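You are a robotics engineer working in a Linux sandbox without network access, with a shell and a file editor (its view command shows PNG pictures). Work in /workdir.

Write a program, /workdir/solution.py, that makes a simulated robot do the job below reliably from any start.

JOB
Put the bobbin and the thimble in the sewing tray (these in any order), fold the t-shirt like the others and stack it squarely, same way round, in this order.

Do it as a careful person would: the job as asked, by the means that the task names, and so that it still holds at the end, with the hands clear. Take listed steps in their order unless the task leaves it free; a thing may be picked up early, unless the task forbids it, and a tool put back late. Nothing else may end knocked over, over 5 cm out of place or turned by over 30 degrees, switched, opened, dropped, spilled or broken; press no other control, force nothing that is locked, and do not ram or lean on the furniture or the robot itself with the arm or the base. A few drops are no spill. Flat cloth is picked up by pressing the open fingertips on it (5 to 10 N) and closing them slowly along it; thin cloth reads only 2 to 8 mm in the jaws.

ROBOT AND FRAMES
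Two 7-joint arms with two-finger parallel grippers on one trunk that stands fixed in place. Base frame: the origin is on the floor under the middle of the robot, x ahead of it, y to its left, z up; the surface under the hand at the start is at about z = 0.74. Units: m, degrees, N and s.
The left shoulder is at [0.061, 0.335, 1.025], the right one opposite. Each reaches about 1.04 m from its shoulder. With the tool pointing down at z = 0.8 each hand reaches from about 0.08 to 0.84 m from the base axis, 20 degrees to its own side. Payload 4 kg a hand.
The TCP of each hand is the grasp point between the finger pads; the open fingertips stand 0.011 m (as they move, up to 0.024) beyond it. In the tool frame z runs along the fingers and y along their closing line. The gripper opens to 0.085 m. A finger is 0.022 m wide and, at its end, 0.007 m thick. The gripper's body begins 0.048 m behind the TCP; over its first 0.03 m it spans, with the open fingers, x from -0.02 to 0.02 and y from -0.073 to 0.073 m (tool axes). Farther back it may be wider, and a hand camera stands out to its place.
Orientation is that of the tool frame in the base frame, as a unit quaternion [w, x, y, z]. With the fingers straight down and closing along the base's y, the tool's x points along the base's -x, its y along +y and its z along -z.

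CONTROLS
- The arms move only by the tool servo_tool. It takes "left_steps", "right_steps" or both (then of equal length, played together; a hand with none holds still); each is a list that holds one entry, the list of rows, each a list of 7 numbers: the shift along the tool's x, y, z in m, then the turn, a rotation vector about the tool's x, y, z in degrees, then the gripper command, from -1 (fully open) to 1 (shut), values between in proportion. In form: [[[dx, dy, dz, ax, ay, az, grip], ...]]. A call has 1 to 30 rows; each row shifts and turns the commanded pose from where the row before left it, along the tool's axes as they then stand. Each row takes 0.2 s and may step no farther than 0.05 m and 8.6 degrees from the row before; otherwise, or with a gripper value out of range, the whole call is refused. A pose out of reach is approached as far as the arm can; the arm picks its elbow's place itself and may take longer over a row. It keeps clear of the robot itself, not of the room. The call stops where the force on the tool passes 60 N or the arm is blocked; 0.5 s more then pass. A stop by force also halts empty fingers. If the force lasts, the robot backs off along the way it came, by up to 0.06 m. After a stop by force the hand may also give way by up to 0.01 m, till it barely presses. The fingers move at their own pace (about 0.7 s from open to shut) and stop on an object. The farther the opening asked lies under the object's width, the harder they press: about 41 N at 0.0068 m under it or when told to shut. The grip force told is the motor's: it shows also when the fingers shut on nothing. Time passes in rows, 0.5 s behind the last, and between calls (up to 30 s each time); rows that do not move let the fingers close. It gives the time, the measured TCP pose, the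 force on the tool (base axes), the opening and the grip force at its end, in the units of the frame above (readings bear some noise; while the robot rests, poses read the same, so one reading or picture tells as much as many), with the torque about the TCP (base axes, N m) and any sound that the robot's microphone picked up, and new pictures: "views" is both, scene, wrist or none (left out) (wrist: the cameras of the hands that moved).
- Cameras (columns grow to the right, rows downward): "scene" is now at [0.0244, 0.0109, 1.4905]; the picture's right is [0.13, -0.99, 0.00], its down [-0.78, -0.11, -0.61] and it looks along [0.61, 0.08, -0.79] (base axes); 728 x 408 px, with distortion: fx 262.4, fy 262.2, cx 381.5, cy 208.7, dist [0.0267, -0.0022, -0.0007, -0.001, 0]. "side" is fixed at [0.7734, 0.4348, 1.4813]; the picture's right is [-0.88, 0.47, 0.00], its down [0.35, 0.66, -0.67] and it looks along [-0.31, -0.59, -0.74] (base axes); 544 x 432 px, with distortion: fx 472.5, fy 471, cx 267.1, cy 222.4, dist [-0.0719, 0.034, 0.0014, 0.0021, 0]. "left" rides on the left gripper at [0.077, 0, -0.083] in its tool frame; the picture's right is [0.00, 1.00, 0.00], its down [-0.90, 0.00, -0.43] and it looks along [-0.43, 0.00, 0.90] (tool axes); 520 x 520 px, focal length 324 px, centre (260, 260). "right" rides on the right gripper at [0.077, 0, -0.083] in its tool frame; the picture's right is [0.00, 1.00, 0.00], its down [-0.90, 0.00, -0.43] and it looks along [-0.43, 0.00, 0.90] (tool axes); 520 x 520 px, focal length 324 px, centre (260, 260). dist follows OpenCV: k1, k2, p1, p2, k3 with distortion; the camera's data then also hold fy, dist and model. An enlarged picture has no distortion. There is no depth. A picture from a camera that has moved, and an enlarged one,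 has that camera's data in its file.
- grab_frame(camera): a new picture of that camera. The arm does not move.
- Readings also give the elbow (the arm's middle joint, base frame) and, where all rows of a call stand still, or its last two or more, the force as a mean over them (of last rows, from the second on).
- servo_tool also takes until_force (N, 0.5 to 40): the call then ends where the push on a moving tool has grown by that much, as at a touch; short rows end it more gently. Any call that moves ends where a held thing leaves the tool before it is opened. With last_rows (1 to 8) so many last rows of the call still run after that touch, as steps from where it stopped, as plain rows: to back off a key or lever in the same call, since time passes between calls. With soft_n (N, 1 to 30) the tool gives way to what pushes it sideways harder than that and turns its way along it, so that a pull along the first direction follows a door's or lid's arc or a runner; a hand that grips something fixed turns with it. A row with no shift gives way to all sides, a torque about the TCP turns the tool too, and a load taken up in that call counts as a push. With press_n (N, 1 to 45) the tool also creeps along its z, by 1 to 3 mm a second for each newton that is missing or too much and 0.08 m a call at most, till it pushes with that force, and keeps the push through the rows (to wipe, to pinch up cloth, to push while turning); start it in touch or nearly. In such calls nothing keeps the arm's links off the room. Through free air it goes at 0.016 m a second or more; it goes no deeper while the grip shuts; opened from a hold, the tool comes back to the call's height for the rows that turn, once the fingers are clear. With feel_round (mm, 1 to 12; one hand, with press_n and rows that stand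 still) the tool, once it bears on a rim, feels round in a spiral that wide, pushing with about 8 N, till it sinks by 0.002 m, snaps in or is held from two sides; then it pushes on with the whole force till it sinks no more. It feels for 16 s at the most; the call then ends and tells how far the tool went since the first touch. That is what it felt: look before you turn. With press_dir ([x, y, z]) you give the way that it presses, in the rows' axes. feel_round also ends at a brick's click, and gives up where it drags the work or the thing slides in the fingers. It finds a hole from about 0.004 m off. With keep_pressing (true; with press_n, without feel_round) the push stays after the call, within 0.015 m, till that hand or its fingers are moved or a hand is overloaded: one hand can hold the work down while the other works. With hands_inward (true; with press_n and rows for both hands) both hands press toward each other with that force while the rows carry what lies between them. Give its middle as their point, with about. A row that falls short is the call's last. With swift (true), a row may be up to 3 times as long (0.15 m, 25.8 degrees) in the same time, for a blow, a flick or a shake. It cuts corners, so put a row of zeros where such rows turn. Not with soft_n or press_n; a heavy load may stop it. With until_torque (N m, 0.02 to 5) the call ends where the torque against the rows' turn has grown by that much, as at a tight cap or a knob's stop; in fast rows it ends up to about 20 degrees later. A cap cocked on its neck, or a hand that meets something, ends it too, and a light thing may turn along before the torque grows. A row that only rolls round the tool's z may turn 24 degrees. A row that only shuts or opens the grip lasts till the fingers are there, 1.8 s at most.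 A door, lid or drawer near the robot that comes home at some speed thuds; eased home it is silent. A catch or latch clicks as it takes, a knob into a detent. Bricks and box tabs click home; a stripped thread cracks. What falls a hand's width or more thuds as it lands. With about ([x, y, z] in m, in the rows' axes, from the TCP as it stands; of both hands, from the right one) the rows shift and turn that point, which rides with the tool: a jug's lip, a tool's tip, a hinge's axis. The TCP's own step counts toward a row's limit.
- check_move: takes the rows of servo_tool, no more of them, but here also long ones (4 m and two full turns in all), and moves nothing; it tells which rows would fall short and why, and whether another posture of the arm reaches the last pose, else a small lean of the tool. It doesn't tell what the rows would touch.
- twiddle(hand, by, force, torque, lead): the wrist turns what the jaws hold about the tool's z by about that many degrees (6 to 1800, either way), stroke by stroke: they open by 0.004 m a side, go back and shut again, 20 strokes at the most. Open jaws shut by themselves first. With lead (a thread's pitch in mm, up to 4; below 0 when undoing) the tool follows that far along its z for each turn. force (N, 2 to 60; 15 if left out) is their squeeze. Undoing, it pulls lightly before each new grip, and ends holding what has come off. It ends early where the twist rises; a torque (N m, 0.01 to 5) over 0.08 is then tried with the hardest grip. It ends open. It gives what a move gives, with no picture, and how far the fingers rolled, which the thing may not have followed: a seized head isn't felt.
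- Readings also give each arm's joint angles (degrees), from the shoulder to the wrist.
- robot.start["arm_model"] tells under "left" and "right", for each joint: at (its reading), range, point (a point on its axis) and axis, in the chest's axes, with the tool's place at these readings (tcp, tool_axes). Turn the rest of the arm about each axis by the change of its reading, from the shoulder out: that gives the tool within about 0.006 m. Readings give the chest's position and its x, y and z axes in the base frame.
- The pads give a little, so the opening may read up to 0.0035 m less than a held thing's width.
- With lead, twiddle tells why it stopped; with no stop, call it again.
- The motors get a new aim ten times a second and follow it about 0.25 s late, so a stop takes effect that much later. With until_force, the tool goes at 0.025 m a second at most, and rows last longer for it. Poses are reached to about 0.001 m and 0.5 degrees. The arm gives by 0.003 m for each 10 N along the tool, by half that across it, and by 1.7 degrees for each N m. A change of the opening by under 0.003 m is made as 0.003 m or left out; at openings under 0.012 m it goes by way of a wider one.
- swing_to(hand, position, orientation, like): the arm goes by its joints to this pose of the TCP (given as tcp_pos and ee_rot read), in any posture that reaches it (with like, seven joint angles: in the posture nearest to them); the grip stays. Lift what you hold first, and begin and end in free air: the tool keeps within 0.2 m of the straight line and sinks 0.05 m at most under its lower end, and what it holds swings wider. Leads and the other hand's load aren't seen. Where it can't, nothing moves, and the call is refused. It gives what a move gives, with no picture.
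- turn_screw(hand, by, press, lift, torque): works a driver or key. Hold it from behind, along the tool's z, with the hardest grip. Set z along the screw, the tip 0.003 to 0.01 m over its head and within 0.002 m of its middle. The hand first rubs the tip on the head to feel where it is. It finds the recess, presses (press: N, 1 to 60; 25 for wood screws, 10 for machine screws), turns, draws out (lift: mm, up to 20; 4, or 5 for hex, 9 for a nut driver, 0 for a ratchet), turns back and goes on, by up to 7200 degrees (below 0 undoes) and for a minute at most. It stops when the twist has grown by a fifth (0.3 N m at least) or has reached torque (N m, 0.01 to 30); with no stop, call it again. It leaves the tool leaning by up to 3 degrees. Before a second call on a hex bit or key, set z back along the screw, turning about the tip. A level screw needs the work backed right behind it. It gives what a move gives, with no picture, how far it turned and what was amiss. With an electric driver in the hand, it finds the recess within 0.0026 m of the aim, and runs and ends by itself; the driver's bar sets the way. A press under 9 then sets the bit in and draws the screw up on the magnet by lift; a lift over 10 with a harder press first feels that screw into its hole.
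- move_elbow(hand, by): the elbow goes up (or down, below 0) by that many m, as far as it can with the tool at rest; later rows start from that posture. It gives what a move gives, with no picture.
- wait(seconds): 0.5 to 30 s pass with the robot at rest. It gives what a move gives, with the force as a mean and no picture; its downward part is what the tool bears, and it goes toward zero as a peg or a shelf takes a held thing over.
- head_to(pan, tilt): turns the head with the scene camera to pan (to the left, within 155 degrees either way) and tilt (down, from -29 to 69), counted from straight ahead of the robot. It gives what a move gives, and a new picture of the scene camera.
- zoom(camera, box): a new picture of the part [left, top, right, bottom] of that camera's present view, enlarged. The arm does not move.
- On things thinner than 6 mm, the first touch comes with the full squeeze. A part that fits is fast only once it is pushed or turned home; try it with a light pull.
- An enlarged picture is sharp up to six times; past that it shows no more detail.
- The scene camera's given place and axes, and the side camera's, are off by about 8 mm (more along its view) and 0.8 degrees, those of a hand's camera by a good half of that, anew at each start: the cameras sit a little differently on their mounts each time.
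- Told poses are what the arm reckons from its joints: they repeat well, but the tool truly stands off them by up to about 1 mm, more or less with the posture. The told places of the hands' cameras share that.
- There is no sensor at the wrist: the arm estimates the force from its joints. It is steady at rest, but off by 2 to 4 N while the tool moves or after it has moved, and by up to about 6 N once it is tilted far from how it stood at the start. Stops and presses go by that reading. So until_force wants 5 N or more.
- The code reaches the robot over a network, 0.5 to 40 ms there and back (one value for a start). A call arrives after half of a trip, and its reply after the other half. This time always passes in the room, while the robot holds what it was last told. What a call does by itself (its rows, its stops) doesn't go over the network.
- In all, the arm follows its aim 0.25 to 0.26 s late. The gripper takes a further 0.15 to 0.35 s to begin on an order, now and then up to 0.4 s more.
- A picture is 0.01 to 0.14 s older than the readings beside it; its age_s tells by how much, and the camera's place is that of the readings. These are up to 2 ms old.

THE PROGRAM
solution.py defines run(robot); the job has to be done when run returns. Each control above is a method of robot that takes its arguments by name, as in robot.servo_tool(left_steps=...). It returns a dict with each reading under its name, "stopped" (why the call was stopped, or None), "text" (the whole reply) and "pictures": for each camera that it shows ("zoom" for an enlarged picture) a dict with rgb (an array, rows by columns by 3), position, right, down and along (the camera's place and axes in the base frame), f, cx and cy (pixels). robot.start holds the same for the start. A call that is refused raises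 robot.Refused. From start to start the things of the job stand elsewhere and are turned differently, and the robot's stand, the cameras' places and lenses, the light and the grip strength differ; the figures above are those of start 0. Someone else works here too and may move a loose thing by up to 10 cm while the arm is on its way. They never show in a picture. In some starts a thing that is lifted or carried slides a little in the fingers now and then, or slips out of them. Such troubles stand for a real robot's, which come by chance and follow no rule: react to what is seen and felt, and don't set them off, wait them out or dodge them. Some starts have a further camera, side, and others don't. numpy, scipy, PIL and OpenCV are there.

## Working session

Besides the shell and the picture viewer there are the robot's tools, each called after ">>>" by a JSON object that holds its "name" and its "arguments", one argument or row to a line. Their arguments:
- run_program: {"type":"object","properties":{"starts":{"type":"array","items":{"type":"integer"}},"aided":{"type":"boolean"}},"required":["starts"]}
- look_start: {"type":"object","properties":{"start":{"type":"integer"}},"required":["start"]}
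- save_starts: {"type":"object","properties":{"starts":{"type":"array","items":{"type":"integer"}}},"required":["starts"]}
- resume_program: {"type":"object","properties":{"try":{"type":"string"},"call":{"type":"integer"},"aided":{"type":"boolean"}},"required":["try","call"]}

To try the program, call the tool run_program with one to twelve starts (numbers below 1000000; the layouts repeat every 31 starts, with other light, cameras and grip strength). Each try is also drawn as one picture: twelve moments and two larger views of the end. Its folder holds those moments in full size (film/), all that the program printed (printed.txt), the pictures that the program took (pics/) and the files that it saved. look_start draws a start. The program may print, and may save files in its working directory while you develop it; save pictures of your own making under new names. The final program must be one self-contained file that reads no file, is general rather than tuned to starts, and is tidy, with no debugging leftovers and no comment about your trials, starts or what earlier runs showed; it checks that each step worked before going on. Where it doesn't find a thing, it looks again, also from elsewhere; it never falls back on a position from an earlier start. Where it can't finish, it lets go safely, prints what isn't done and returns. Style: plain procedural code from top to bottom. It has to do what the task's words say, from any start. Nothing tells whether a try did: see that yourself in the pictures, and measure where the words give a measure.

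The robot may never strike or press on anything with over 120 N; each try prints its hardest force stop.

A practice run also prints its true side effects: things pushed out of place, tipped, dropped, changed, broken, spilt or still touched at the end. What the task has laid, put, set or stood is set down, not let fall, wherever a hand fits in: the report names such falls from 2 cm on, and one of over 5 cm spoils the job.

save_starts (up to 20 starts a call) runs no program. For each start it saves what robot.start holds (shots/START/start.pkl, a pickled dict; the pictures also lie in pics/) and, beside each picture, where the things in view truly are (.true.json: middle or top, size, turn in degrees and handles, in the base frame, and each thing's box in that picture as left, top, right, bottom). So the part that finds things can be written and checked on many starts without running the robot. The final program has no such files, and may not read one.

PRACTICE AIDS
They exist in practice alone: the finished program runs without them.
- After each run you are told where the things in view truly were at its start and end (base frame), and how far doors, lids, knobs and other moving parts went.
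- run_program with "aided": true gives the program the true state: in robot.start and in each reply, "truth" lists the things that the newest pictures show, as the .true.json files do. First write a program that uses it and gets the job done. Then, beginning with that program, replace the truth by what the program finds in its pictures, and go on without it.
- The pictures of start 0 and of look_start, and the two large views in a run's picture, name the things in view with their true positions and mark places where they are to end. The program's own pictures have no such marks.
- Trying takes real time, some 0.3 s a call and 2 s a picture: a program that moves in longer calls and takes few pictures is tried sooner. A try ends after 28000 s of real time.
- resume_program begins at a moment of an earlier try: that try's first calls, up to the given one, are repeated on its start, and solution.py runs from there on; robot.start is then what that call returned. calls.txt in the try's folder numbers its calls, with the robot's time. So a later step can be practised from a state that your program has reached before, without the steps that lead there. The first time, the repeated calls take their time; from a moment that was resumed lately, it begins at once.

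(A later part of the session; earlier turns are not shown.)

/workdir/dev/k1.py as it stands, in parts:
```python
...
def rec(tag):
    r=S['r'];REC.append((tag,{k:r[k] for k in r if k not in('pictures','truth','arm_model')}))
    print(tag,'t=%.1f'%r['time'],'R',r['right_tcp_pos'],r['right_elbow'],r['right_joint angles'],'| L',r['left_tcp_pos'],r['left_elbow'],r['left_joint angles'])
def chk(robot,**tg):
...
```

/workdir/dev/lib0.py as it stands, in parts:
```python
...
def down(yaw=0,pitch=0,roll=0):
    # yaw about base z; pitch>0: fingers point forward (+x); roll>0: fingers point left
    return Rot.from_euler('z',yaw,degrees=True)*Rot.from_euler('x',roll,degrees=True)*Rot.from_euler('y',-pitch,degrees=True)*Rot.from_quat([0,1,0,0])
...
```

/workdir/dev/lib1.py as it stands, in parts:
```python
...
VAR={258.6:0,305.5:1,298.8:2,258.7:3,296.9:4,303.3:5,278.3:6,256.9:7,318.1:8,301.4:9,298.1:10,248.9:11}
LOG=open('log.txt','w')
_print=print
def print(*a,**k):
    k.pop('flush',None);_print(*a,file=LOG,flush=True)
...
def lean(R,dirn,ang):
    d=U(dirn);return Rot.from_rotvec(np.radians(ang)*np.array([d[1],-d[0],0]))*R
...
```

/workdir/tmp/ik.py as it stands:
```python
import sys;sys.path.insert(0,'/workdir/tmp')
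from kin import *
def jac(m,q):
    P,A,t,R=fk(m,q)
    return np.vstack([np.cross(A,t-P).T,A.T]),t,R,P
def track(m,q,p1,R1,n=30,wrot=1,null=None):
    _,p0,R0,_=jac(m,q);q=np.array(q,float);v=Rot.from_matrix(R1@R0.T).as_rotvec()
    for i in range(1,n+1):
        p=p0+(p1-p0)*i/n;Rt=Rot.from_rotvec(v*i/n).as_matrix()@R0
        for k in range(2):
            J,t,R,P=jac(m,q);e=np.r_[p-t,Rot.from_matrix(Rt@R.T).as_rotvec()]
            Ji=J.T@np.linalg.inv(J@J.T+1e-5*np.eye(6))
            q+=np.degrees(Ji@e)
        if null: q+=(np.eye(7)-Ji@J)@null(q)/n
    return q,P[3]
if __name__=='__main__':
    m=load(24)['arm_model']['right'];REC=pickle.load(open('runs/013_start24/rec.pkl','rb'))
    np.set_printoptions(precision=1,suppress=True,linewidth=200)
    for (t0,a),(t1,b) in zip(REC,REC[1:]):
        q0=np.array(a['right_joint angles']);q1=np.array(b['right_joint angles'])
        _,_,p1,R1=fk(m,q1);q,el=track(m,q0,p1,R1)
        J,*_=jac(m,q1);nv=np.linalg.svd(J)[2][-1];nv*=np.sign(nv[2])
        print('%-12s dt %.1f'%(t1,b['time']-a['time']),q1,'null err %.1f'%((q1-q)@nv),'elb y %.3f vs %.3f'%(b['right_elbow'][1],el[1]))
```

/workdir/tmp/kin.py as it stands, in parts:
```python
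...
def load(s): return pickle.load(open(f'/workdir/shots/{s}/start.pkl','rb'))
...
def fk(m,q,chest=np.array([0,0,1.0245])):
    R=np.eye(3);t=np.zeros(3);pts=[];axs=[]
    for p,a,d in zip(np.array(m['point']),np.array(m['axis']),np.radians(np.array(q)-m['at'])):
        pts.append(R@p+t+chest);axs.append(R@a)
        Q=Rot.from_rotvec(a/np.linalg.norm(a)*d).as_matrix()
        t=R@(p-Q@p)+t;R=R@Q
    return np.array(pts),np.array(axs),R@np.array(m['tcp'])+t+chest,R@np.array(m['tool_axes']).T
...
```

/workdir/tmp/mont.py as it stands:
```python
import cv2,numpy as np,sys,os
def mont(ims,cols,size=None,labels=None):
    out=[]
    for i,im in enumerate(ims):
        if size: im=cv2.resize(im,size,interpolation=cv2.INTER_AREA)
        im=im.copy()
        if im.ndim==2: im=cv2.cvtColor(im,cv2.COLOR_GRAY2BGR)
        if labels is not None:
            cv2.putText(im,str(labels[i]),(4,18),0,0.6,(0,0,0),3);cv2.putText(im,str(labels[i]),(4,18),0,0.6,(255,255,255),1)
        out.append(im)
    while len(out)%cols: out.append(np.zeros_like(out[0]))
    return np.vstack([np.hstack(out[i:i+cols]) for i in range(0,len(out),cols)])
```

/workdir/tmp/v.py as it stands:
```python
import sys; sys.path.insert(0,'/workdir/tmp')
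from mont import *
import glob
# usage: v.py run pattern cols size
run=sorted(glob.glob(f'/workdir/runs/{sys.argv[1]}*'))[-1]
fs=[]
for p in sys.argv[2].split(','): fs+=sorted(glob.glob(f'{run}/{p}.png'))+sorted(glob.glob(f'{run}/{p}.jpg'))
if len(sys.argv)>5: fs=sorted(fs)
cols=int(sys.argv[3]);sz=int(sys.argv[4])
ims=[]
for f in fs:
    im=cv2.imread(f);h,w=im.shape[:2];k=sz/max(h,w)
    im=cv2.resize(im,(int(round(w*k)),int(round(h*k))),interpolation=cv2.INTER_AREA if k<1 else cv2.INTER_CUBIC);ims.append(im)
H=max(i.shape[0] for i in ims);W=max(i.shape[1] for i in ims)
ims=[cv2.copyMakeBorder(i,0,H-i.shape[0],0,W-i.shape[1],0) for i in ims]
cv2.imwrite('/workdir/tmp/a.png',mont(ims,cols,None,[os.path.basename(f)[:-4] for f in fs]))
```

>>> {"name": "run_program", "arguments": {
  "starts": [24,55,86,117,179,210,241,272,303],
  "aided": true
}}

```text
start 24: the program crashed; ended at 49 s after 27 calls; force stops 0; side effects: baby tee is still touched; picture: runs/014_start24/film.png
truly, at the start (base frame, m): bobbin middle [0.526, -0.02, 0.759], turned 74.0 degrees; tee tray top [0.482, 0.09, 0.744], turned 0.0 degrees; thimble middle [0.277, -0.133, 0.751], turned -174.0 degrees; baby t-shirt middle [0.555, -0.17, 0.763], its own corners (two of the hem, then the upper outer ends) [[0.618, -0.208, 0.775], [0.469, -0.236, 0.742], [0.524, -0.078, 0.741], [0.634, -0.188, 0.767]], the middle of its top edge [0.628, -0.203, 0.742], 25% lying open; sewing tray middle [0.482, 0.09, 0.754], turned 0.0 degrees; reel divider middle [0.443, 0.24, 0.771], turned 0.0 degrees; end cheek middle [0.405, 0.225, 0.771], turned 0.0 degrees; reel divider middle [0.481, 0.24, 0.771], turned 0.0 degrees; end cheek middle [0.519, 0.225, 0.771], turned 0.0 degrees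; reel divider middle [0.367, 0.24, 0.771], turned 0.0 degrees; reel divider middle [0.557, 0.24, 0.771], turned 0.0 degrees; upright holder middle [0.462, 0.24, 0.747], turned 0.0 degrees; folded baby t-shirt middle [0.621, -0.421, 0.77], turned -85.0 degrees; folded baby t-shirt middle [0.631, -0.414, 0.75], turned -88.0 degrees
truly, at the end (base frame, m): bobbin middle [0.51, 0.089, 0.763], turned 74.0 degrees; tee tray top [0.482, 0.09, 0.744], turned 0.0 degrees; thimble middle [0.454, 0.089, 0.755], turned -171.0 degrees; baby t-shirt middle [0.764, -0.143, 0.953], its own corners (two of the hem, then the upper outer ends) [[0.748, -0.3, 0.927], [0.754, -0.245, 1.1], [0.747, -0.015, 1.106], [0.802, -0.169, 0.751]], the middle of its top edge [0.787, -0.024, 0.902], 21% lying open; folded baby t-shirt middle [0.621, -0.421, 0.77], turned -85.0 degrees; folded baby t-shirt middle [0.631, -0.414, 0.75], turned -88.0 degrees
Traceback (most recent call last):
  File "solution.py", line 216, in run
    play(robot,{h:fold_way(ends[h],F(-2*f-gp[h][0],gp[h][1]),yaws[h],yaws[h],hk,14,15,t1,z0=0.012,z1=z1) for h in ends})
    ~~~~^^^^^^^^^^^^^^^^^^^^^^^^^^^^^^^^^^^^^^^^^^^^^^^^^^^^^^^^^^^^^^^^^^^^^^^^^^^^^^^^^^^^^^^^^^^^^^^^^^^^^^^^^^^^^^^^
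  File "solution.py", line 33, in play
    r=upd(robot.servo_tool(**a,**k))
          ~~~~~~~~~~~~~~~~^^^^^^^^^
Refused: row 1 steps farther than a row can; nothing moved

start 55: the program crashed; ended at 49 s after 27 calls; force stops 0; side effects: baby tee is still touched; picture: runs/014_start55/film.png
truly, at the start (base frame, m): bobbin middle [0.526, -0.02, 0.759], turned 74.0 degrees; tee tray top [0.482, 0.09, 0.744], turned 0.0 degrees; thimble middle [0.277, -0.133, 0.751], turned -174.0 degrees; baby t-shirt middle [0.555, -0.17, 0.763], its own corners (two of the hem, then the upper outer ends) [[0.618, -0.208, 0.775], [0.469, -0.237, 0.742], [0.524, -0.078, 0.741], [0.634, -0.188, 0.767]], the middle of its top edge [0.628, -0.203, 0.742], 25% lying open; sewing tray middle [0.482, 0.09, 0.754], turned 0.0 degrees; folded baby t-shirt middle [0.621, -0.421, 0.77], turned -85.0 degrees; reel divider middle [0.443, 0.24, 0.771], turned 0.0 degrees; end cheek middle [0.405, 0.225, 0.771], turned 0.0 degrees; reel divider middle [0.481, 0.24, 0.771], turned 0.0 degrees; end cheek middle [0.519, 0.225, 0.771], turned 0.0 degrees; folded baby t-shirt middle [0.631, -0.414, 0.75], turned -88.0 degrees; reel divider middle [0.367, 0.24, 0.771], turned 0.0 degrees; reel divider middle [0.557, 0.24, 0.771], turned 0.0 degrees; upright holder middle [0.462, 0.24, 0.747], turned 0.0 degrees
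truly, at the end (base frame, m): bobbin middle [0.51, 0.089, 0.763], turned 77.0 degrees; tee tray top [0.482, 0.09, 0.744], turned 0.0 degrees; thimble middle [0.454, 0.09, 0.755], turned -172.0 degrees; baby t-shirt middle [0.719, -0.137, 0.923], its own corners (two of the hem, then the upper outer ends) [[0.711, -0.287, 0.893], [0.711, -0.239, 1.069], [0.697, -0.015, 1.082], [0.774, -0.161, 0.741]], the middle of its top edge [0.749, -0.024, 0.877], 22% lying open; folded baby t-shirt middle [0.621, -0.421, 0.77], turned -85.0 degrees; folded baby t-shirt middle [0.631, -0.414, 0.75], turned -88.0 degrees; sewing tray middle [0.482, 0.09, 0.754], turned 0.0 degrees; reel divider middle [0.557, 0.24, 0.771], turned 0.0 degrees
Traceback (most recent call last):
  File "solution.py", line 216, in run
    play(robot,{h:fold_way(ends[h],F(-2*f-gp[h][0],gp[h][1]),yaws[h],yaws[h],hk,14,15,t1,z0=0.012,z1=z1) for h in ends})
    ~~~~^^^^^^^^^^^^^^^^^^^^^^^^^^^^^^^^^^^^^^^^^^^^^^^^^^^^^^^^^^^^^^^^^^^^^^^^^^^^^^^^^^^^^^^^^^^^^^^^^^^^^^^^^^^^^^^^
  File "solution.py", line 33, in play
    r=upd(robot.servo_tool(**a,**k))
          ~~~~~~~~~~~~~~~~^^^^^^^^^
Refused: row 1 steps farther than a row can; nothing moved

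start 86: the program crashed; ended at 51 s after 27 calls; force stops 0; side effects: baby tee is still touched; picture: runs/014_start86/film.png
truly, at the start (base frame, m): bobbin middle [0.526, -0.02, 0.759], turned 74.0 degrees; tee tray top [0.482, 0.09, 0.744], turned 0.0 degrees; thimble middle [0.277, -0.133, 0.751], turned -174.0 degrees; baby t-shirt middle [0.555, -0.17, 0.763], its own corners (two of the hem, then the upper outer ends) [[0.618, -0.208, 0.775], [0.469, -0.237, 0.742], [0.524, -0.078, 0.741], [0.634, -0.188, 0.767]], the middle of its top edge [0.628, -0.203, 0.742], 25% lying open; sewing tray middle [0.482, 0.09, 0.754], turned 0.0 degrees; end cheek middle [0.519, 0.225, 0.771], turned 0.0 degrees; reel divider middle [0.557, 0.24, 0.771], turned 0.0 degrees; reel divider middle [0.481, 0.24, 0.771], turned 0.0 degrees; reel divider middle [0.443, 0.24, 0.771], turned 0.0 degrees; end cheek middle [0.405, 0.225, 0.771], turned 0.0 degrees; upright holder middle [0.462, 0.24, 0.747], turned 0.0 degrees; reel divider middle [0.367, 0.24, 0.771], turned 0.0 degrees; folded baby t-shirt middle [0.621, -0.421, 0.77], turned -85.0 degrees; folded baby t-shirt middle [0.631, -0.414, 0.75], turned -88.0 degrees; dispenser board middle [0.531, 0.425, 0.75], turned -90.0 degrees; dispenser leaflet middle [0.761, 0.425, 0.873], turned -90.0 degrees
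truly, at the end (base frame, m): bobbin middle [0.51, 0.09, 0.763], turned 74.0 degrees; tee tray top [0.482, 0.09, 0.744], turned 0.0 degrees; thimble middle [0.454, 0.091, 0.755], turned -172.0 degrees; baby t-shirt middle [0.545, -0.08, 0.755], its own corners (two of the hem, then the upper outer ends) [[0.607, -0.114, 0.742], [0.515, -0.096, 0.742], [0.351, -0.031, 0.764], [0.661, -0.063, 0.741]], the middle of its top edge [0.531, -0.011, 0.748], 39% lying open; sewing tray middle [0.482, 0.09, 0.754], turned 0.0 degrees; end cheek middle [0.405, 0.225, 0.771], turned 0.0 degrees; reel divider middle [0.367, 0.24, 0.771], turned 0.0 degrees; folded baby t-shirt middle [0.621, -0.421, 0.77], turned -85.0 degrees; folded baby t-shirt middle [0.631, -0.414, 0.75], turned -88.0 degrees; reel divider middle [0.443, 0.24, 0.771], turned 0.0 degrees; upright holder middle [0.462, 0.24, 0.747], turned 0.0 degrees; reel divider middle [0.481, 0.24, 0.771], turned 0.0 degrees; end cheek middle [0.519, 0.225, 0.771], turned 0.0 degrees; reel divider middle [0.557, 0.24, 0.771], turned 0.0 degrees
Traceback (most recent call last):
  File "solution.py", line 216, in run
    play(robot,{h:fold_way(ends[h],F(-2*f-gp[h][0],gp[h][1]),yaws[h],yaws[h],hk,14,15,t1,z0=0.012,z1=z1) for h in ends})
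    ~~~~^^^^^^^^^^^^^^^^^^^^^^^^^^^^^^^^^^^^^^^^^^^^^^^^^^^^^^^^^^^^^^^^^^^^^^^^^^^^^^^^^^^^^^^^^^^^^^^^^^^^^^^^^^^^^^^^
  File "solution.py", line 33, in play
    r=upd(robot.servo_tool(**a,**k))
          ~~~~~~~~~~~~~~~~^^^^^^^^^
Refused: row 1 steps farther than a row can; nothing moved

start 117: the program crashed; ended at 47 s after 27 calls; force stops 0; side effects: baby tee is still touched; picture: runs/014_start117/film.png
truly, at the start (base frame, m): bobbin middle [0.526, -0.02, 0.759], turned 74.0 degrees; tee tray top [0.482, 0.09, 0.744], turned 0.0 degrees; thimble middle [0.277, -0.133, 0.751], turned -174.0 degrees; baby t-shirt middle [0.555, -0.17, 0.763], its own corners (two of the hem, then the upper outer ends) [[0.618, -0.208, 0.775], [0.469, -0.237, 0.742], [0.524, -0.078, 0.741], [0.634, -0.188, 0.767]], the middle of its top edge [0.628, -0.203, 0.742], 25% lying open; folded baby t-shirt middle [0.621, -0.421, 0.77], turned -85.0 degrees; folded baby t-shirt middle [0.631, -0.414, 0.75], turned -88.0 degrees; sewing tray middle [0.482, 0.09, 0.754], turned 0.0 degrees; reel divider middle [0.443, 0.24, 0.771], turned 0.0 degrees; end cheek middle [0.405, 0.225, 0.771], turned 0.0 degrees; reel divider middle [0.481, 0.24, 0.771], turned 0.0 degrees; end cheek middle [0.519, 0.225, 0.771], turned 0.0 degrees; reel divider middle [0.367, 0.24, 0.771], turned 0.0 degrees; reel divider middle [0.557, 0.24, 0.771], turned 0.0 degrees; upright holder middle [0.462, 0.24, 0.747], turned 0.0 degrees
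truly, at the end (base frame, m): bobbin middle [0.51, 0.09, 0.763], turned 74.0 degrees; tee tray top [0.482, 0.09, 0.744], turned 0.0 degrees; thimble middle [0.454, 0.09, 0.755], turned -174.0 degrees; baby t-shirt middle [0.768, -0.249, 0.983], its own corners (two of the hem, then the upper outer ends) [[0.716, -0.405, 0.971], [0.755, -0.349, 1.132], [0.754, -0.111, 1.127], [0.811, -0.286, 0.785]], the middle of its top edge [0.792, -0.133, 0.923], 21% lying open; folded baby t-shirt middle [0.621, -0.421, 0.77], turned -85.0 degrees; folded baby t-shirt middle [0.631, -0.414, 0.75], turned -88.0 degrees
Traceback (most recent call last):
  File "solution.py", line 216, in run
    play(robot,{h:fold_way(ends[h],F(-2*f-gp[h][0],gp[h][1]),yaws[h],yaws[h],hk,14,15,t1,z0=0.012,z1=z1) for h in ends})
    ~~~~^^^^^^^^^^^^^^^^^^^^^^^^^^^^^^^^^^^^^^^^^^^^^^^^^^^^^^^^^^^^^^^^^^^^^^^^^^^^^^^^^^^^^^^^^^^^^^^^^^^^^^^^^^^^^^^^
  File "solution.py", line 33, in play
    r=upd(robot.servo_tool(**a,**k))
          ~~~~~~~~~~~~~~~~^^^^^^^^^
Refused: row 1 steps farther than a row can; nothing moved

start 179: the program crashed; ended at 52 s after 27 calls; force stops 0; side effects: baby tee is still touched; picture: runs/014_start179/film.png
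truly, at the start (base frame, m): bobbin middle [0.526, -0.02, 0.759], turned 74.0 degrees; tee tray top [0.482, 0.09, 0.744], turned 0.0 degrees; thimble middle [0.277, -0.133, 0.751], turned -174.0 degrees; baby t-shirt middle [0.555, -0.17, 0.763], its own corners (two of the hem, then the upper outer ends) [[0.618, -0.208, 0.775], [0.469, -0.237, 0.742], [0.524, -0.078, 0.741], [0.634, -0.188, 0.767]], the middle of its top edge [0.628, -0.203, 0.742], 25% lying open; sewing tray middle [0.482, 0.09, 0.754], turned 0.0 degrees; reel divider middle [0.443, 0.24, 0.771], turned 0.0 degrees; end cheek middle [0.405, 0.225, 0.771], turned 0.0 degrees; reel divider middle [0.481, 0.24, 0.771], turned 0.0 degrees; end cheek middle [0.519, 0.225, 0.771], turned 0.0 degrees; reel divider middle [0.367, 0.24, 0.771], turned 0.0 degrees; reel divider middle [0.557, 0.24, 0.771], turned 0.0 degrees; upright holder middle [0.462, 0.24, 0.747], turned 0.0 degrees; folded baby t-shirt middle [0.621, -0.421, 0.77], turned -85.0 degrees; folded baby t-shirt middle [0.631, -0.414, 0.75], turned -88.0 degrees
truly, at the end (base frame, m): bobbin middle [0.588, 0.026, 0.759], turned 72.0 degrees; tee tray top [0.482, 0.09, 0.744], turned 0.0 degrees; thimble middle [0.454, 0.09, 0.755], turned -172.0 degrees; baby t-shirt middle [0.752, -0.152, 0.945], its own corners (two of the hem, then the upper outer ends) [[0.748, -0.295, 0.918], [0.761, -0.262, 1.084], [0.731, -0.01, 1.099], [0.768, -0.184, 0.746]], the middle of its top edge [0.767, -0.032, 0.891], 22% lying open; folded baby t-shirt middle [0.621, -0.421, 0.77], turned -85.0 degrees; folded baby t-shirt middle [0.631, -0.414, 0.75], turned -88.0 degrees
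Traceback (most recent call last):
  File "solution.py", line 216, in run
    play(robot,{h:fold_way(ends[h],F(-2*f-gp[h][0],gp[h][1]),yaws[h],yaws[h],hk,14,15,t1,z0=0.012,z1=z1) for h in ends})
    ~~~~^^^^^^^^^^^^^^^^^^^^^^^^^^^^^^^^^^^^^^^^^^^^^^^^^^^^^^^^^^^^^^^^^^^^^^^^^^^^^^^^^^^^^^^^^^^^^^^^^^^^^^^^^^^^^^^^
  File "solution.py", line 33, in play
    r=upd(robot.servo_tool(**a,**k))
          ~~~~~~~~~~~~~~~~^^^^^^^^^
Refused: row 1 steps farther than a row can; nothing moved

start 210: the program crashed; ended at 47 s after 27 calls; force stops 0; side effects: baby tee is still touched; picture: runs/014_start210/film.png
truly, at the start (base frame, m): bobbin middle [0.526, -0.02, 0.759], turned 74.0 degrees; tee tray top [0.482, 0.09, 0.744], turned 0.0 degrees; thimble middle [0.277, -0.133, 0.751], turned -174.0 degrees; baby t-shirt middle [0.555, -0.17, 0.763], its own corners (two of the hem, then the upper outer ends) [[0.618, -0.208, 0.775], [0.469, -0.236, 0.742], [0.524, -0.078, 0.741], [0.634, -0.188, 0.767]], the middle of its top edge [0.628, -0.203, 0.742], 25% lying open; sewing tray middle [0.482, 0.09, 0.754], turned 0.0 degrees; end cheek middle [0.519, 0.225, 0.771], turned 0.0 degrees; reel divider middle [0.557, 0.24, 0.771], turned 0.0 degrees; reel divider middle [0.481, 0.24, 0.771], turned 0.0 degrees; reel divider middle [0.443, 0.24, 0.771], turned 0.0 degrees; end cheek middle [0.405, 0.225, 0.771], turned 0.0 degrees; upright holder middle [0.462, 0.24, 0.747], turned 0.0 degrees; folded baby t-shirt middle [0.621, -0.421, 0.77], turned -85.0 degrees; folded baby t-shirt middle [0.631, -0.414, 0.75], turned -88.0 degrees; reel divider middle [0.367, 0.24, 0.771], turned 0.0 degrees; dispenser board middle [0.531, 0.425, 0.75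], turned -90.0 degrees; dispenser leaflet middle [0.761, 0.425, 0.873], turned -90.0 degrees
truly, at the end (base frame, m): bobbin middle [0.511, 0.089, 0.763], turned 74.0 degrees; tee tray top [0.482, 0.09, 0.744], turned 0.0 degrees; thimble middle [0.455, 0.09, 0.755], turned -174.0 degrees; baby t-shirt middle [0.769, -0.25, 0.981], its own corners (two of the hem, then the upper outer ends) [[0.75, -0.401, 0.962], [0.754, -0.351, 1.13], [0.751, -0.112, 1.125], [0.816, -0.286, 0.785]], the middle of its top edge [0.797, -0.14, 0.923], 22% lying open; folded baby t-shirt middle [0.621, -0.421, 0.77], turned -85.0 degrees; folded baby t-shirt middle [0.631, -0.414, 0.75], turned -88.0 degrees
Traceback (most recent call last):
  File "solution.py", line 216, in run
    play(robot,{h:fold_way(ends[h],F(-2*f-gp[h][0],gp[h][1]),yaws[h],yaws[h],hk,14,15,t1,z0=0.012,z1=z1) for h in ends})
    ~~~~^^^^^^^^^^^^^^^^^^^^^^^^^^^^^^^^^^^^^^^^^^^^^^^^^^^^^^^^^^^^^^^^^^^^^^^^^^^^^^^^^^^^^^^^^^^^^^^^^^^^^^^^^^^^^^^^
  File "solution.py", line 33, in play
    r=upd(robot.servo_tool(**a,**k))
          ~~~~~~~~~~~~~~~~^^^^^^^^^
Refused: row 1 steps farther than a row can; nothing moved

start 241: the program crashed; ended at 52 s after 27 calls; force stops 0; side effects: baby tee is still touched; picture: runs/014_start241/film.png
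truly, at the start (base frame, m): bobbin middle [0.526, -0.02, 0.759], turned 74.0 degrees; tee tray top [0.482, 0.09, 0.744], turned 0.0 degrees; thimble middle [0.277, -0.133, 0.751], turned -174.0 degrees; baby t-shirt middle [0.555, -0.17, 0.763], its own corners (two of the hem, then the upper outer ends) [[0.618, -0.208, 0.775], [0.469, -0.236, 0.742], [0.524, -0.078, 0.741], [0.634, -0.188, 0.767]], the middle of its top edge [0.628, -0.203, 0.742], 25% lying open; folded baby t-shirt middle [0.621, -0.421, 0.77], turned -85.0 degrees; folded baby t-shirt middle [0.631, -0.414, 0.75], turned -88.0 degrees; sewing tray middle [0.482, 0.09, 0.754], turned 0.0 degrees; reel divider middle [0.443, 0.24, 0.771], turned 0.0 degrees; end cheek middle [0.405, 0.225, 0.771], turned 0.0 degrees; reel divider middle [0.481, 0.24, 0.771], turned 0.0 degrees; end cheek middle [0.519, 0.225, 0.771], turned 0.0 degrees; reel divider middle [0.367, 0.24, 0.771], turned 0.0 degrees; reel divider middle [0.557, 0.24, 0.771], turned 0.0 degrees; upright holder middle [0.462, 0.24, 0.747], turned 0.0 degrees
truly, at the end (base frame, m): bobbin middle [0.511, 0.089, 0.763], turned 75.0 degrees; tee tray top [0.482, 0.09, 0.744], turned 0.0 degrees; thimble middle [0.346, -0.084, 0.749], turned -134.0 degrees; baby t-shirt middle [0.769, -0.249, 0.985], its own corners (two of the hem, then the upper outer ends) [[0.788, -0.372, 0.965], [0.769, -0.348, 1.131], [0.752, -0.112, 1.126], [0.818, -0.292, 0.793]], the middle of its top edge [0.796, -0.141, 0.925], 23% lying open; folded baby t-shirt middle [0.621, -0.421, 0.77], turned -85.0 degrees; folded baby t-shirt middle [0.631, -0.414, 0.75], turned -88.0 degrees
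Traceback (most recent call last):
  File "solution.py", line 216, in run
    play(robot,{h:fold_way(ends[h],F(-2*f-gp[h][0],gp[h][1]),yaws[h],yaws[h],hk,14,15,t1,z0=0.012,z1=z1) for h in ends})
    ~~~~^^^^^^^^^^^^^^^^^^^^^^^^^^^^^^^^^^^^^^^^^^^^^^^^^^^^^^^^^^^^^^^^^^^^^^^^^^^^^^^^^^^^^^^^^^^^^^^^^^^^^^^^^^^^^^^^
  File "solution.py", line 33, in play
    r=upd(robot.servo_tool(**a,**k))
          ~~~~~~~~~~~~~~~~^^^^^^^^^
Refused: row 1 steps farther than a row can; nothing moved

start 272: the program crashed; ended at 47 s after 27 calls; force stops 0; side effects: baby tee is still touched; picture: runs/014_start272/film.png
truly, at the start (base frame, m): bobbin middle [0.526, -0.02, 0.759], turned 74.0 degrees; tee tray top [0.482, 0.09, 0.744], turned 0.0 degrees; thimble middle [0.277, -0.133, 0.751], turned -174.0 degrees; baby t-shirt middle [0.555, -0.17, 0.763], its own corners (two of the hem, then the upper outer ends) [[0.618, -0.208, 0.775], [0.469, -0.237, 0.742], [0.524, -0.078, 0.741], [0.634, -0.188, 0.767]], the middle of its top edge [0.628, -0.203, 0.742], 25% lying open; end cheek middle [0.519, 0.225, 0.771], turned 0.0 degrees; folded baby t-shirt middle [0.621, -0.421, 0.77], turned -85.0 degrees; reel divider middle [0.557, 0.24, 0.771], turned 0.0 degrees; reel divider middle [0.481, 0.24, 0.771], turned 0.0 degrees; sewing tray middle [0.482, 0.09, 0.754], turned 0.0 degrees; reel divider middle [0.443, 0.24, 0.771], turned 0.0 degrees; folded baby t-shirt middle [0.631, -0.414, 0.75], turned -88.0 degrees; end cheek middle [0.405, 0.225, 0.771], turned 0.0 degrees; upright holder middle [0.462, 0.24, 0.747], turned 0.0 degrees; reel divider middle [0.367, 0.24, 0.771], turned 0.0 degrees; dispenser board middle [0.531, 0.425, 0.75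], turned -90.0 degrees; dispenser leaflet middle [0.761, 0.425, 0.873], turned -90.0 degrees
truly, at the end (base frame, m): bobbin middle [0.51, 0.091, 0.763], turned 74.0 degrees; tee tray top [0.482, 0.09, 0.744], turned 0.0 degrees; thimble middle [0.452, 0.09, 0.755], turned -172.0 degrees; baby t-shirt middle [0.745, -0.146, 0.952], its own corners (two of the hem, then the upper outer ends) [[0.753, -0.26, 0.921], [0.743, -0.258, 1.096], [0.742, -0.017, 1.101], [0.75, -0.186, 0.759]], the middle of its top edge [0.758, -0.026, 0.894], 21% lying open; folded baby t-shirt middle [0.621, -0.421, 0.77], turned -85.0 degrees; folded baby t-shirt middle [0.631, -0.414, 0.75], turned -88.0 degrees
Traceback (most recent call last):
  File "solution.py", line 216, in run
    play(robot,{h:fold_way(ends[h],F(-2*f-gp[h][0],gp[h][1]),yaws[h],yaws[h],hk,14,15,t1,z0=0.012,z1=z1) for h in ends})
    ~~~~^^^^^^^^^^^^^^^^^^^^^^^^^^^^^^^^^^^^^^^^^^^^^^^^^^^^^^^^^^^^^^^^^^^^^^^^^^^^^^^^^^^^^^^^^^^^^^^^^^^^^^^^^^^^^^^^
  File "solution.py", line 33, in play
    r=upd(robot.servo_tool(**a,**k))
          ~~~~~~~~~~~~~~~~^^^^^^^^^
Refused: row 1 steps farther than a row can; nothing moved

start 303: the program crashed; ended at 53 s after 27 calls; force stops 0; side effects: baby tee is still touched; picture: runs/014_start303/film.png
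truly, at the start (base frame, m): bobbin middle [0.526, -0.02, 0.759], turned 74.0 degrees; tee tray top [0.482, 0.09, 0.744], turned 0.0 degrees; thimble middle [0.277, -0.133, 0.751], turned -174.0 degrees; baby t-shirt middle [0.555, -0.17, 0.763], its own corners (two of the hem, then the upper outer ends) [[0.618, -0.208, 0.775], [0.469, -0.237, 0.742], [0.524, -0.078, 0.741], [0.634, -0.188, 0.767]], the middle of its top edge [0.628, -0.203, 0.742], 25% lying open; sewing tray middle [0.482, 0.09, 0.754], turned 0.0 degrees; folded baby t-shirt middle [0.621, -0.421, 0.77], turned -85.0 degrees; reel divider middle [0.443, 0.24, 0.771], turned 0.0 degrees; end cheek middle [0.405, 0.225, 0.771], turned 0.0 degrees; reel divider middle [0.481, 0.24, 0.771], turned 0.0 degrees; end cheek middle [0.519, 0.225, 0.771], turned 0.0 degrees; folded baby t-shirt middle [0.631, -0.414, 0.75], turned -88.0 degrees; reel divider middle [0.367, 0.24, 0.771], turned 0.0 degrees; reel divider middle [0.557, 0.24, 0.771], turned 0.0 degrees; upright holder middle [0.462, 0.24, 0.747], turned 0.0 degrees
truly, at the end (base frame, m): bobbin middle [0.51, 0.091, 0.763], turned 74.0 degrees; tee tray top [0.482, 0.09, 0.744], turned 0.0 degrees; thimble middle [0.454, 0.091, 0.755], turned -174.0 degrees; baby t-shirt middle [0.735, -0.132, 0.918], its own corners (two of the hem, then the upper outer ends) [[0.735, -0.285, 0.888], [0.736, -0.247, 1.062], [0.713, -0.01, 1.078], [0.778, -0.158, 0.741]], the middle of its top edge [0.77, -0.02, 0.873], 23% lying open; folded baby t-shirt middle [0.621, -0.421, 0.77], turned -85.0 degrees; folded baby t-shirt middle [0.631, -0.414, 0.75], turned -88.0 degrees; sewing tray middle [0.482, 0.09, 0.754], turned 0.0 degrees; reel divider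 middle [0.557, 0.24, 0.771], turned 0.0 degrees
Traceback (most recent call last):
  File "solution.py", line 216, in run
    play(robot,{h:fold_way(ends[h],F(-2*f-gp[h][0],gp[h][1]),yaws[h],yaws[h],hk,14,15,t1,z0=0.012,z1=z1) for h in ends})
    ~~~~^^^^^^^^^^^^^^^^^^^^^^^^^^^^^^^^^^^^^^^^^^^^^^^^^^^^^^^^^^^^^^^^^^^^^^^^^^^^^^^^^^^^^^^^^^^^^^^^^^^^^^^^^^^^^^^^
  File "solution.py", line 33, in play
    r=upd(robot.servo_tool(**a,**k))
          ~~~~~~~~~~~~~~~~^^^^^^^^^
Refused: row 1 steps farther than a row can; nothing moved
```

```bash
cd /workdir && cat > tmp/t1.py <<'EOF'
from ik import *
exec(open('dev/lib0.py').read());exec(open('dev/lib1.py').read().replace("LOG=open('log.txt','w')","LOG=sys.stdout"))
np.set_printoptions(precision=2,suppress=True,linewidth=200)
m=load(24)['arm_model']['right']
q=[8.9, 40.1, -4.6, 110.1, 5.3, 29.9, 104.8]
for p,R in (([0.47,-0.25,0.95],down(-35)),([0.77,-0.25,1.15],lean(down(-20),0,45))):
    q0=q;_,_,p0,R0=fk(m,q0);R0=Rot.from_matrix(R0)
    for f in np.linspace(0.2,1,5):
        q,el=track(m,q,p0+(np.array(p)-p0)*f,(R0*Rot.from_rotvec((R0.inv()*R).as_rotvec()*f)).as_matrix(),n=8);print(q,el)
for s in (24,55,86,117): print(s,load(s)['right_joint angles'],load(s)['right_tcp_pos'])
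EOF
PYTHONPATH=tmp python3 tmp/t1.py; cat runs/014_start86/calls.txt | tr '\n' ';'; python3 tmp/v.py 014_start86 'film/*' 4 400
```

```text
1 2.2 s move_elbow;2 3.3 s move_elbow;3 5.4 s servo_tool;4 8.3 s servo_tool;5 9.9 s servo_tool;6 12.7 s servo_tool;7 13.8 s servo_tool;8 15.0 s servo_tool;9 18.4 s servo_tool;10 19.7 s servo_tool;11 23.8 s servo_tool;12 25.1 s servo_tool;13 26.4 s servo_tool;14 28.1 s servo_tool;15 29.2 s servo_tool;16 30.1 s servo_tool;17 31.9 s servo_tool;18 32.9 s servo_tool;19 35.2 s servo_tool;20 36.0 s servo_tool;21 36.9 s servo_tool;22 38.2 s servo_tool;23 39.9 s servo_tool;24 42.4 s servo_tool;25 43.3 s servo_tool;26 50.6 s servo_tool;Traceback (most recent call last):
  File "/workdir/tmp/t1.py", line 1, in <module>
    from ik import *
  File "/workdir/tmp/ik.py", line 2, in <module>
    from kin import *
  File "/workdir/tmp/kin.py", line 1, in <module>
    import pickle,numpy as np,cv2,json,glob
ModuleNotFoundError: No module named 'cv2'
```

View /workdir/tmp/a.png

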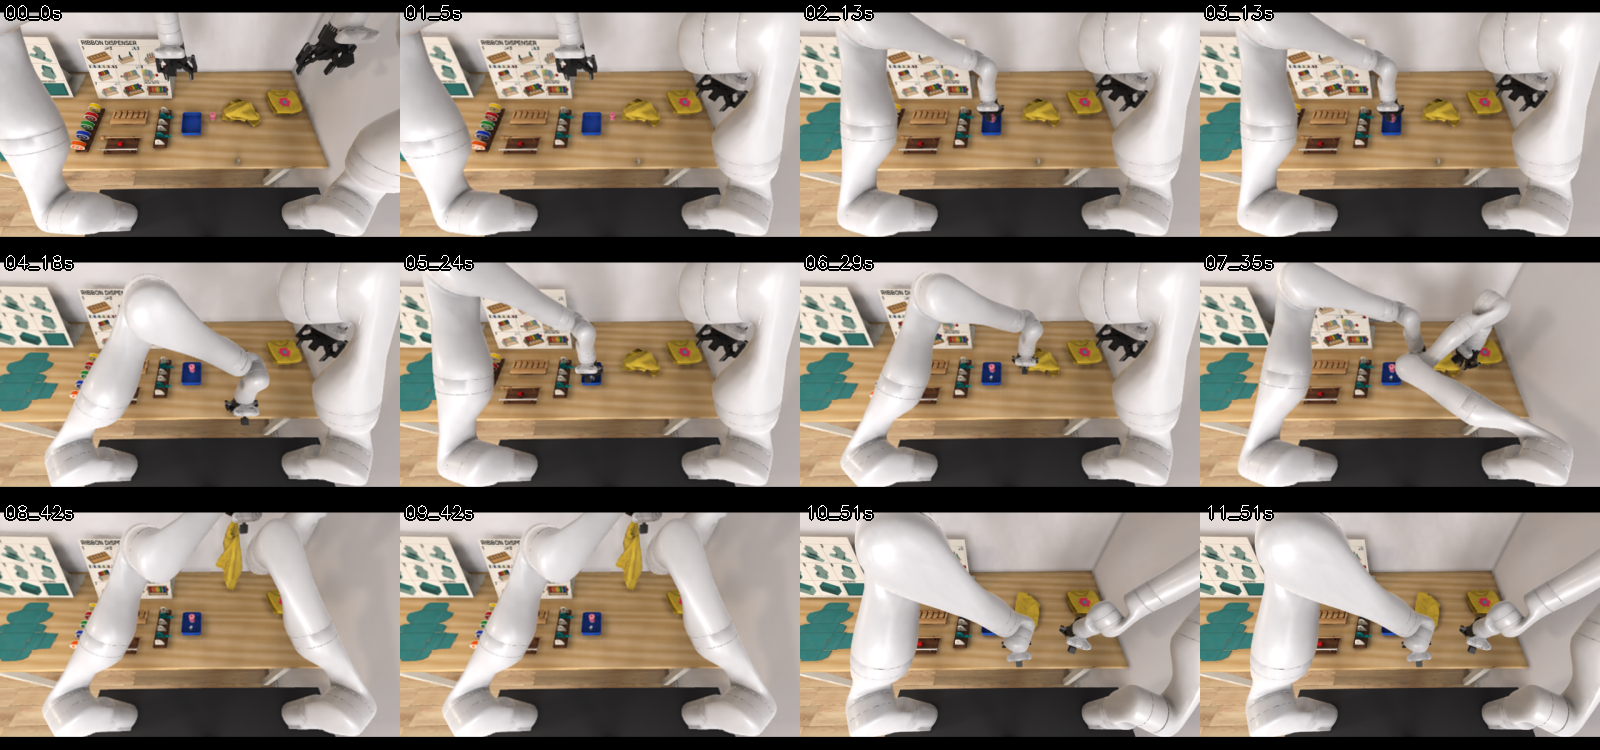

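```bash
cd /workdir && python3 tmp/t1.py; python3 -c "
import pickle
for s in list(range(31))+[55,86,117,148,179,210,241,272,303,334,365]:
    r=pickle.load(open(f'shots/{s}/start.pkl','rb'));print(s,r['right_joint angles'],r['right_ee_rot'],r['left_joint angles'],r['left_ee_rot'])
" | tr -d ' ' | cut -c1-170
```

```text
[  7.22  35.59  -6.63 109.21   6.2   35.47 108.78] [ 0.3  -0.3   1.37]
[  5.43  31.42  -8.74 107.7    6.59  41.32 113.22] [ 0.28 -0.31  1.38]
[  3.67  27.62 -10.76 105.59   6.57  47.37 118.04] [ 0.25 -0.32  1.4 ]
[  2.01  24.23 -12.55 102.9    6.28  53.54 123.14] [ 0.23 -0.33  1.41]
[  0.52  21.27 -14.06  99.65   5.85  59.79 128.38] [ 0.21 -0.33  1.42]
[  1.33  20.49 -13.7   93.35   9.18  58.48 129.76] [ 0.21 -0.33  1.42]
[  1.91  20.74 -13.29  87.35  12.43  55.73 131.56] [ 0.21 -0.33  1.42]
[  2.22  21.87 -12.86  81.59  15.43  51.71 133.73] [ 0.22 -0.33  1.42]
[  2.21  23.86 -12.51  75.83  18.06  46.63 136.25] [ 0.23 -0.33  1.41]
[  1.83  26.8  -12.39  69.67  20.2   40.83 139.2 ] [ 0.25 -0.33  1.4 ]
24 [-35.5, 34.8, -80.1, 81.7, 34.1, 91.1, 138.4] [0.4765, -0.2608, 1.0748]
55 [-33.8, 23.9, -58.7, 90.0, 20.7, 77.8, 152.9] [0.4639, -0.2831, 1.0383]
86 [42.9, 19.6, 66.4, 83.2, -17.9, 88.7, -157.4] [0.4664, -0.3517, 1.1007]
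117 [-34.6, 31.0, -60.0, 83.4, 26.8, 81.0, 154.0] [0.5065, -0.3152, 1.0325]
0[-10.9,16.6,-45.8,84.1,11.9,84.3,145.1][0.0,0.0,1.0,0.0][8.5,16.3,-23.7,82.2,6.5,82.9,147.9][0.0,0.0,1.0,0.0]
1[-28.4,25.8,-60.1,80.9,22.2,85.7,149.1][0.001,0.001,1.0,0.001][9.0,19.8,-29.4,75.1,9.6,87.5,142.5][0.0,-0.001,1.0,0.0]
2[28.4,22.6,53.7,85.2,-18.3,81.4,-154.1][0.0,0.0,1.0,0.0][38.8,17.6,-5.2,88.3,1.6,74.2,135.8][0.0,0.0,1.0,0.0]
3[-26.0,29.4,-58.5,88.3,25.6,76.5,144.8][0.001,0.0,1.0,0.0][1.8,30.7,-32.8,76.3,16.4,77.6,145.6][0.0,-0.001,1.0,-0.001]
4[-34.6,32.9,-73.3,86.4,31.5,84.0,140.6][0.0,0.0,1.0,0.0][-3.3,29.3,-38.6,74.4,18.0,82.2,145.9][0.0,-0.001,1.0,0.0]
5[-40.8,20.2,-61.3,88.4,17.9,82.0,158.4][0.0,0.0,1.0,0.0][18.0,21.5,-20.3,73.9,7.4,85.9,142.4][0.0,-0.001,1.0,0.0]
6[29.1,21.7,59.6,82.3,-18.6,86.5,-150.1][0.0,0.0,1.0,0.0][23.7,37.8,-17.4,51.6,10.5,91.9,142.7][-0.001,0.0,1.0,0.0]
7[29.9,22.4,57.6,82.8,-18.9,84.9,-152.7][0.001,0.0,1.0,0.0][1.5,22.3,-39.0,84.8,14.1,78.0,138.6][0.0,0.0,1.0,0.0]
8[-51.3,29.5,-86.0,84.6,29.5,92.8,147.5][0.0,0.0,1.0,0.0][22.6,23.9,-18.8,66.8,7.5,90.3,140.1][0.0,-0.001,1.0,-0.001]
9[29.5,32.9,51.7,80.3,-25.8,79.0,-157.5][0.0,0.0,1.0,0.0][10.9,24.1,-30.4,82.6,12.2,76.7,138.0][0.0,-0.001,1.0,0.0]
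10[-25.3,20.0,17.1,89.7,-6.0,71.3,-136.6][-0.001,0.0,1.0,0.0][34.6,41.0,-0.3,43.2,0.1,95.8,145.3][0.0,0.0,1.0,-0.001]
11[-20.0,32.1,-55.9,86.8,27.0,75.5,141.5][0.0,0.0,1.0,0.0][-24.0,33.0,-67.2,78.1,30.2,88.0,139.5][0.001,-0.001,1.0,0.0]
12[-50.1,34.1,-88.9,88.8,34.1,90.3,141.8][0.001,-0.001,1.0,0.0][24.3,20.8,-26.2,89.8,9.5,71.6,127.9][0.0,-0.001,1.0,0.0]
13[30.6,28.9,51.2,87.5,-23.0,74.6,-156.7][0.001,0.0,1.0,0.0][23.0,36.6,-16.8,51.3,10.0,93.3,143.9][0.0,0.0,1.0,0.0]
14[51.8,27.7,0.0,74.4,0.0,77.8,128.2][0.0,0.0,1.0,0.001][-16.8,23.7,29.9,70.8,-11.6,88.4,-135.1][0.0,0.0,1.0,0.0]
15[-49.1,35.9,-89.2,90.5,35.9,89.2,139.6][-0.001,-0.001,1.0,0.0][21.7,24.3,-20.6,66.7,8.3,90.4,139.4][0.0,-0.001,1.0,0.0]
16[48.8,22.2,85.4,88.7,-22.1,89.4,-143.5][0.0,-0.001,1.0,0.0][23.3,38.8,-21.4,44.1,13.4,98.9,141.7][0.0,-0.001,1.0,0.0]
17[-23.0,31.5,-63.8,78.2,28.0,86.9,141.4][0.001,0.0,1.0,0.001][-3.5,18.2,-40.2,83.1,11.7,82.9,143.3][0.0,0.0,1.0,0.0]
18[33.6,31.2,58.9,86.0,-27.0,78.0,-152.7][0.0,-0.001,1.0,0.0][8.2,34.0,-31.7,68.6,17.2,81.9,142.1][0.0,-0.001,1.0,-0.001]
19[-44.1,18.9,-62.3,89.1,16.8,82.1,160.7][0.0,0.001,1.0,0.0][1.1,33.0,-38.9,72.2,20.2,81.6,141.7][0.0,0.0,1.0,0.0]
20[24.0,19.5,51.7,93.1,-15.8,75.1,-149.8][0.001,0.0,1.0,0.001][21.3,23.6,-19.9,68.6,7.8,89.1,140.2][0.0,0.0,1.0,0.0]
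21[29.3,24.5,53.0,85.5,-19.7,79.7,-155.3][0.001,0.0,1.0,0.0][1.8,24.1,-41.8,82.6,16.0,79.4,136.0][0.0,0.001,1.0,-0.001]
22[113.6,-31.6,81.3,93.3,31.2,91.6,147.2][0.001,0.001,1.0,0.0][1.8,21.5,-39.0,80.8,13.5,82.4,139.3][0.0,-0.001,1.0,0.0]
23[-43.0,20.2,-65.3,83.7,18.3,87.7,158.4][0.0,0.0,1.0,0.0][-2.0,21.3,-43.4,80.4,14.5,84.0,139.1][0.0,0.0,1.0,0.0]
24[-35.5,34.8,-80.1,81.7,34.1,91.1,138.4][0.001,-0.001,1.0,0.001][21.8,25.9,-19.2,79.8,8.7,75.7,138.6][0.001,0.0,1.0,0.001]
25[-7.5,18.3,-44.7,83.2,12.8,83.7,142.9][0.0,0.0,1.0,0.0][-1.5,33.9,-42.2,74.8,22.4,79.6,140.2][0.0,0.0,1.0,0.0]
26[-21.9,33.4,-61.6,84.0,29.5,79.9,139.3][0.001,-0.001,1.0,0.001][-4.3,21.3,-25.3,83.2,9.2,77.5,158.5][0.0,0.0,1.0,0.0]
27[-31.0,21.6,-53.3,89.0,17.6,78.1,156.0][0.001,0.0,1.0,0.001][-7.1,24.3,-32.7,83.4,13.2,76.1,153.6][0.001,0.0,1.0,0.0]
28[113.0,-36.7,74.8,94.5,35.5,95.3,142.3][0.002,-0.003,1.0,0.0][39.1,20.3,-7.6,87.3,2.7,72.7,133.0][0.0,0.0,1.0,0.0]
29[-21.5,29.9,-56.7,83.9,25.1,79.6,143.9][0.0,0.0,1.0,0.0][-4.0,27.0,-31.2,85.4,14.4,71.6,151.0][0.0,0.0,1.0,0.0]
30[-30.0,25.8,-61.5,81.5,22.6,85.7,149.4][0.002,-0.001,1.0,0.001][-6.7,28.6,-38.5,81.5,17.9,76.0,147.2][0.0,-0.001,1.0,0.0]
55[-33.8,23.9,-58.7,90.0,20.7,77.8,152.9][0.0,0.0,1.0,0.0][17.3,21.7,-21.7,74.1,7.9,85.7,141.9][0.0,0.0,1.0,0.0]
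86[42.9,19.6,66.4,83.2,-17.9,88.7,-157.4][0.0,0.0,1.0,0.0][5.2,34.1,-35.4,70.4,19.2,81.4,141.6][-0.001,0.003,1.0,0.001]
117[-34.6,31.0,-60.0,83.4,26.8,81.0,154.0][0.0,0.0,1.0,0.0][25.0,22.6,-12.9,70.2,4.9,87.7,142.8][0.0,0.0,1.0,0.0]
148[-32.8,33.0,-71.9,86.0,31.4,83.7,140.2][0.0,0.0,1.0,0.0][24.1,23.4,-15.6,68.6,6.2,88.8,141.4][0.0,0.0,1.0,0.001]
179[-42.1,20.2,-63.9,85.0,18.1,85.9,158.3][0.001,0.001,1.0,0.0][13.4,21.3,-25.6,76.8,9.1,84.0,141.6][0.0,0.0,1.0,0.0]
210[-31.1,35.4,-69.6,91.0,33.9,77.4,137.3][0.001,0.001,1.0,0.0][8.2,34.3,-32.1,68.8,17.7,81.5,141.6][0.0,-0.001,1.0,0.0]
241[-31.6,32.9,-70.2,86.7,31.1,82.1,140.2][0.001,0.0,1.0,0.0][25.1,23.5,-14.5,67.0,5.7,90.1,141.6][0.0,-0.001,1.0,0.0]
272[-33.5,35.1,-61.6,86.3,31.1,77.1,149.4][0.001,0.0,1.0,0.001][6.2,30.5,-28.0,73.1,14.0,79.7,146.7][0.0,0.001,1.0,0.0]
303[-31.0,33.2,-67.1,90.3,31.1,77.5,140.2][0.0,0.001,1.0,0.001][15.9,24.3,-26.5,76.3,10.7,81.8,138.1][0.0,-0.001,1.0,0.0]
334[-35.2,23.1,-59.0,90.3,20.0,78.0,153.9][0.0,0.001,1.0,0.001][18.4,21.7,-20.3,73.4,7.3,86.2,142.2][0.0,0.0,1.0,0.0]
365[-39.0,31.6,-78.0,83.2,30.8,89.5,142.9][0.0,-0.001,1.0,0.001][17.4,25.2,-26.6,72.9,10.8,84.4,137.1][-0.001,0.0,1.0,-0.002]
```

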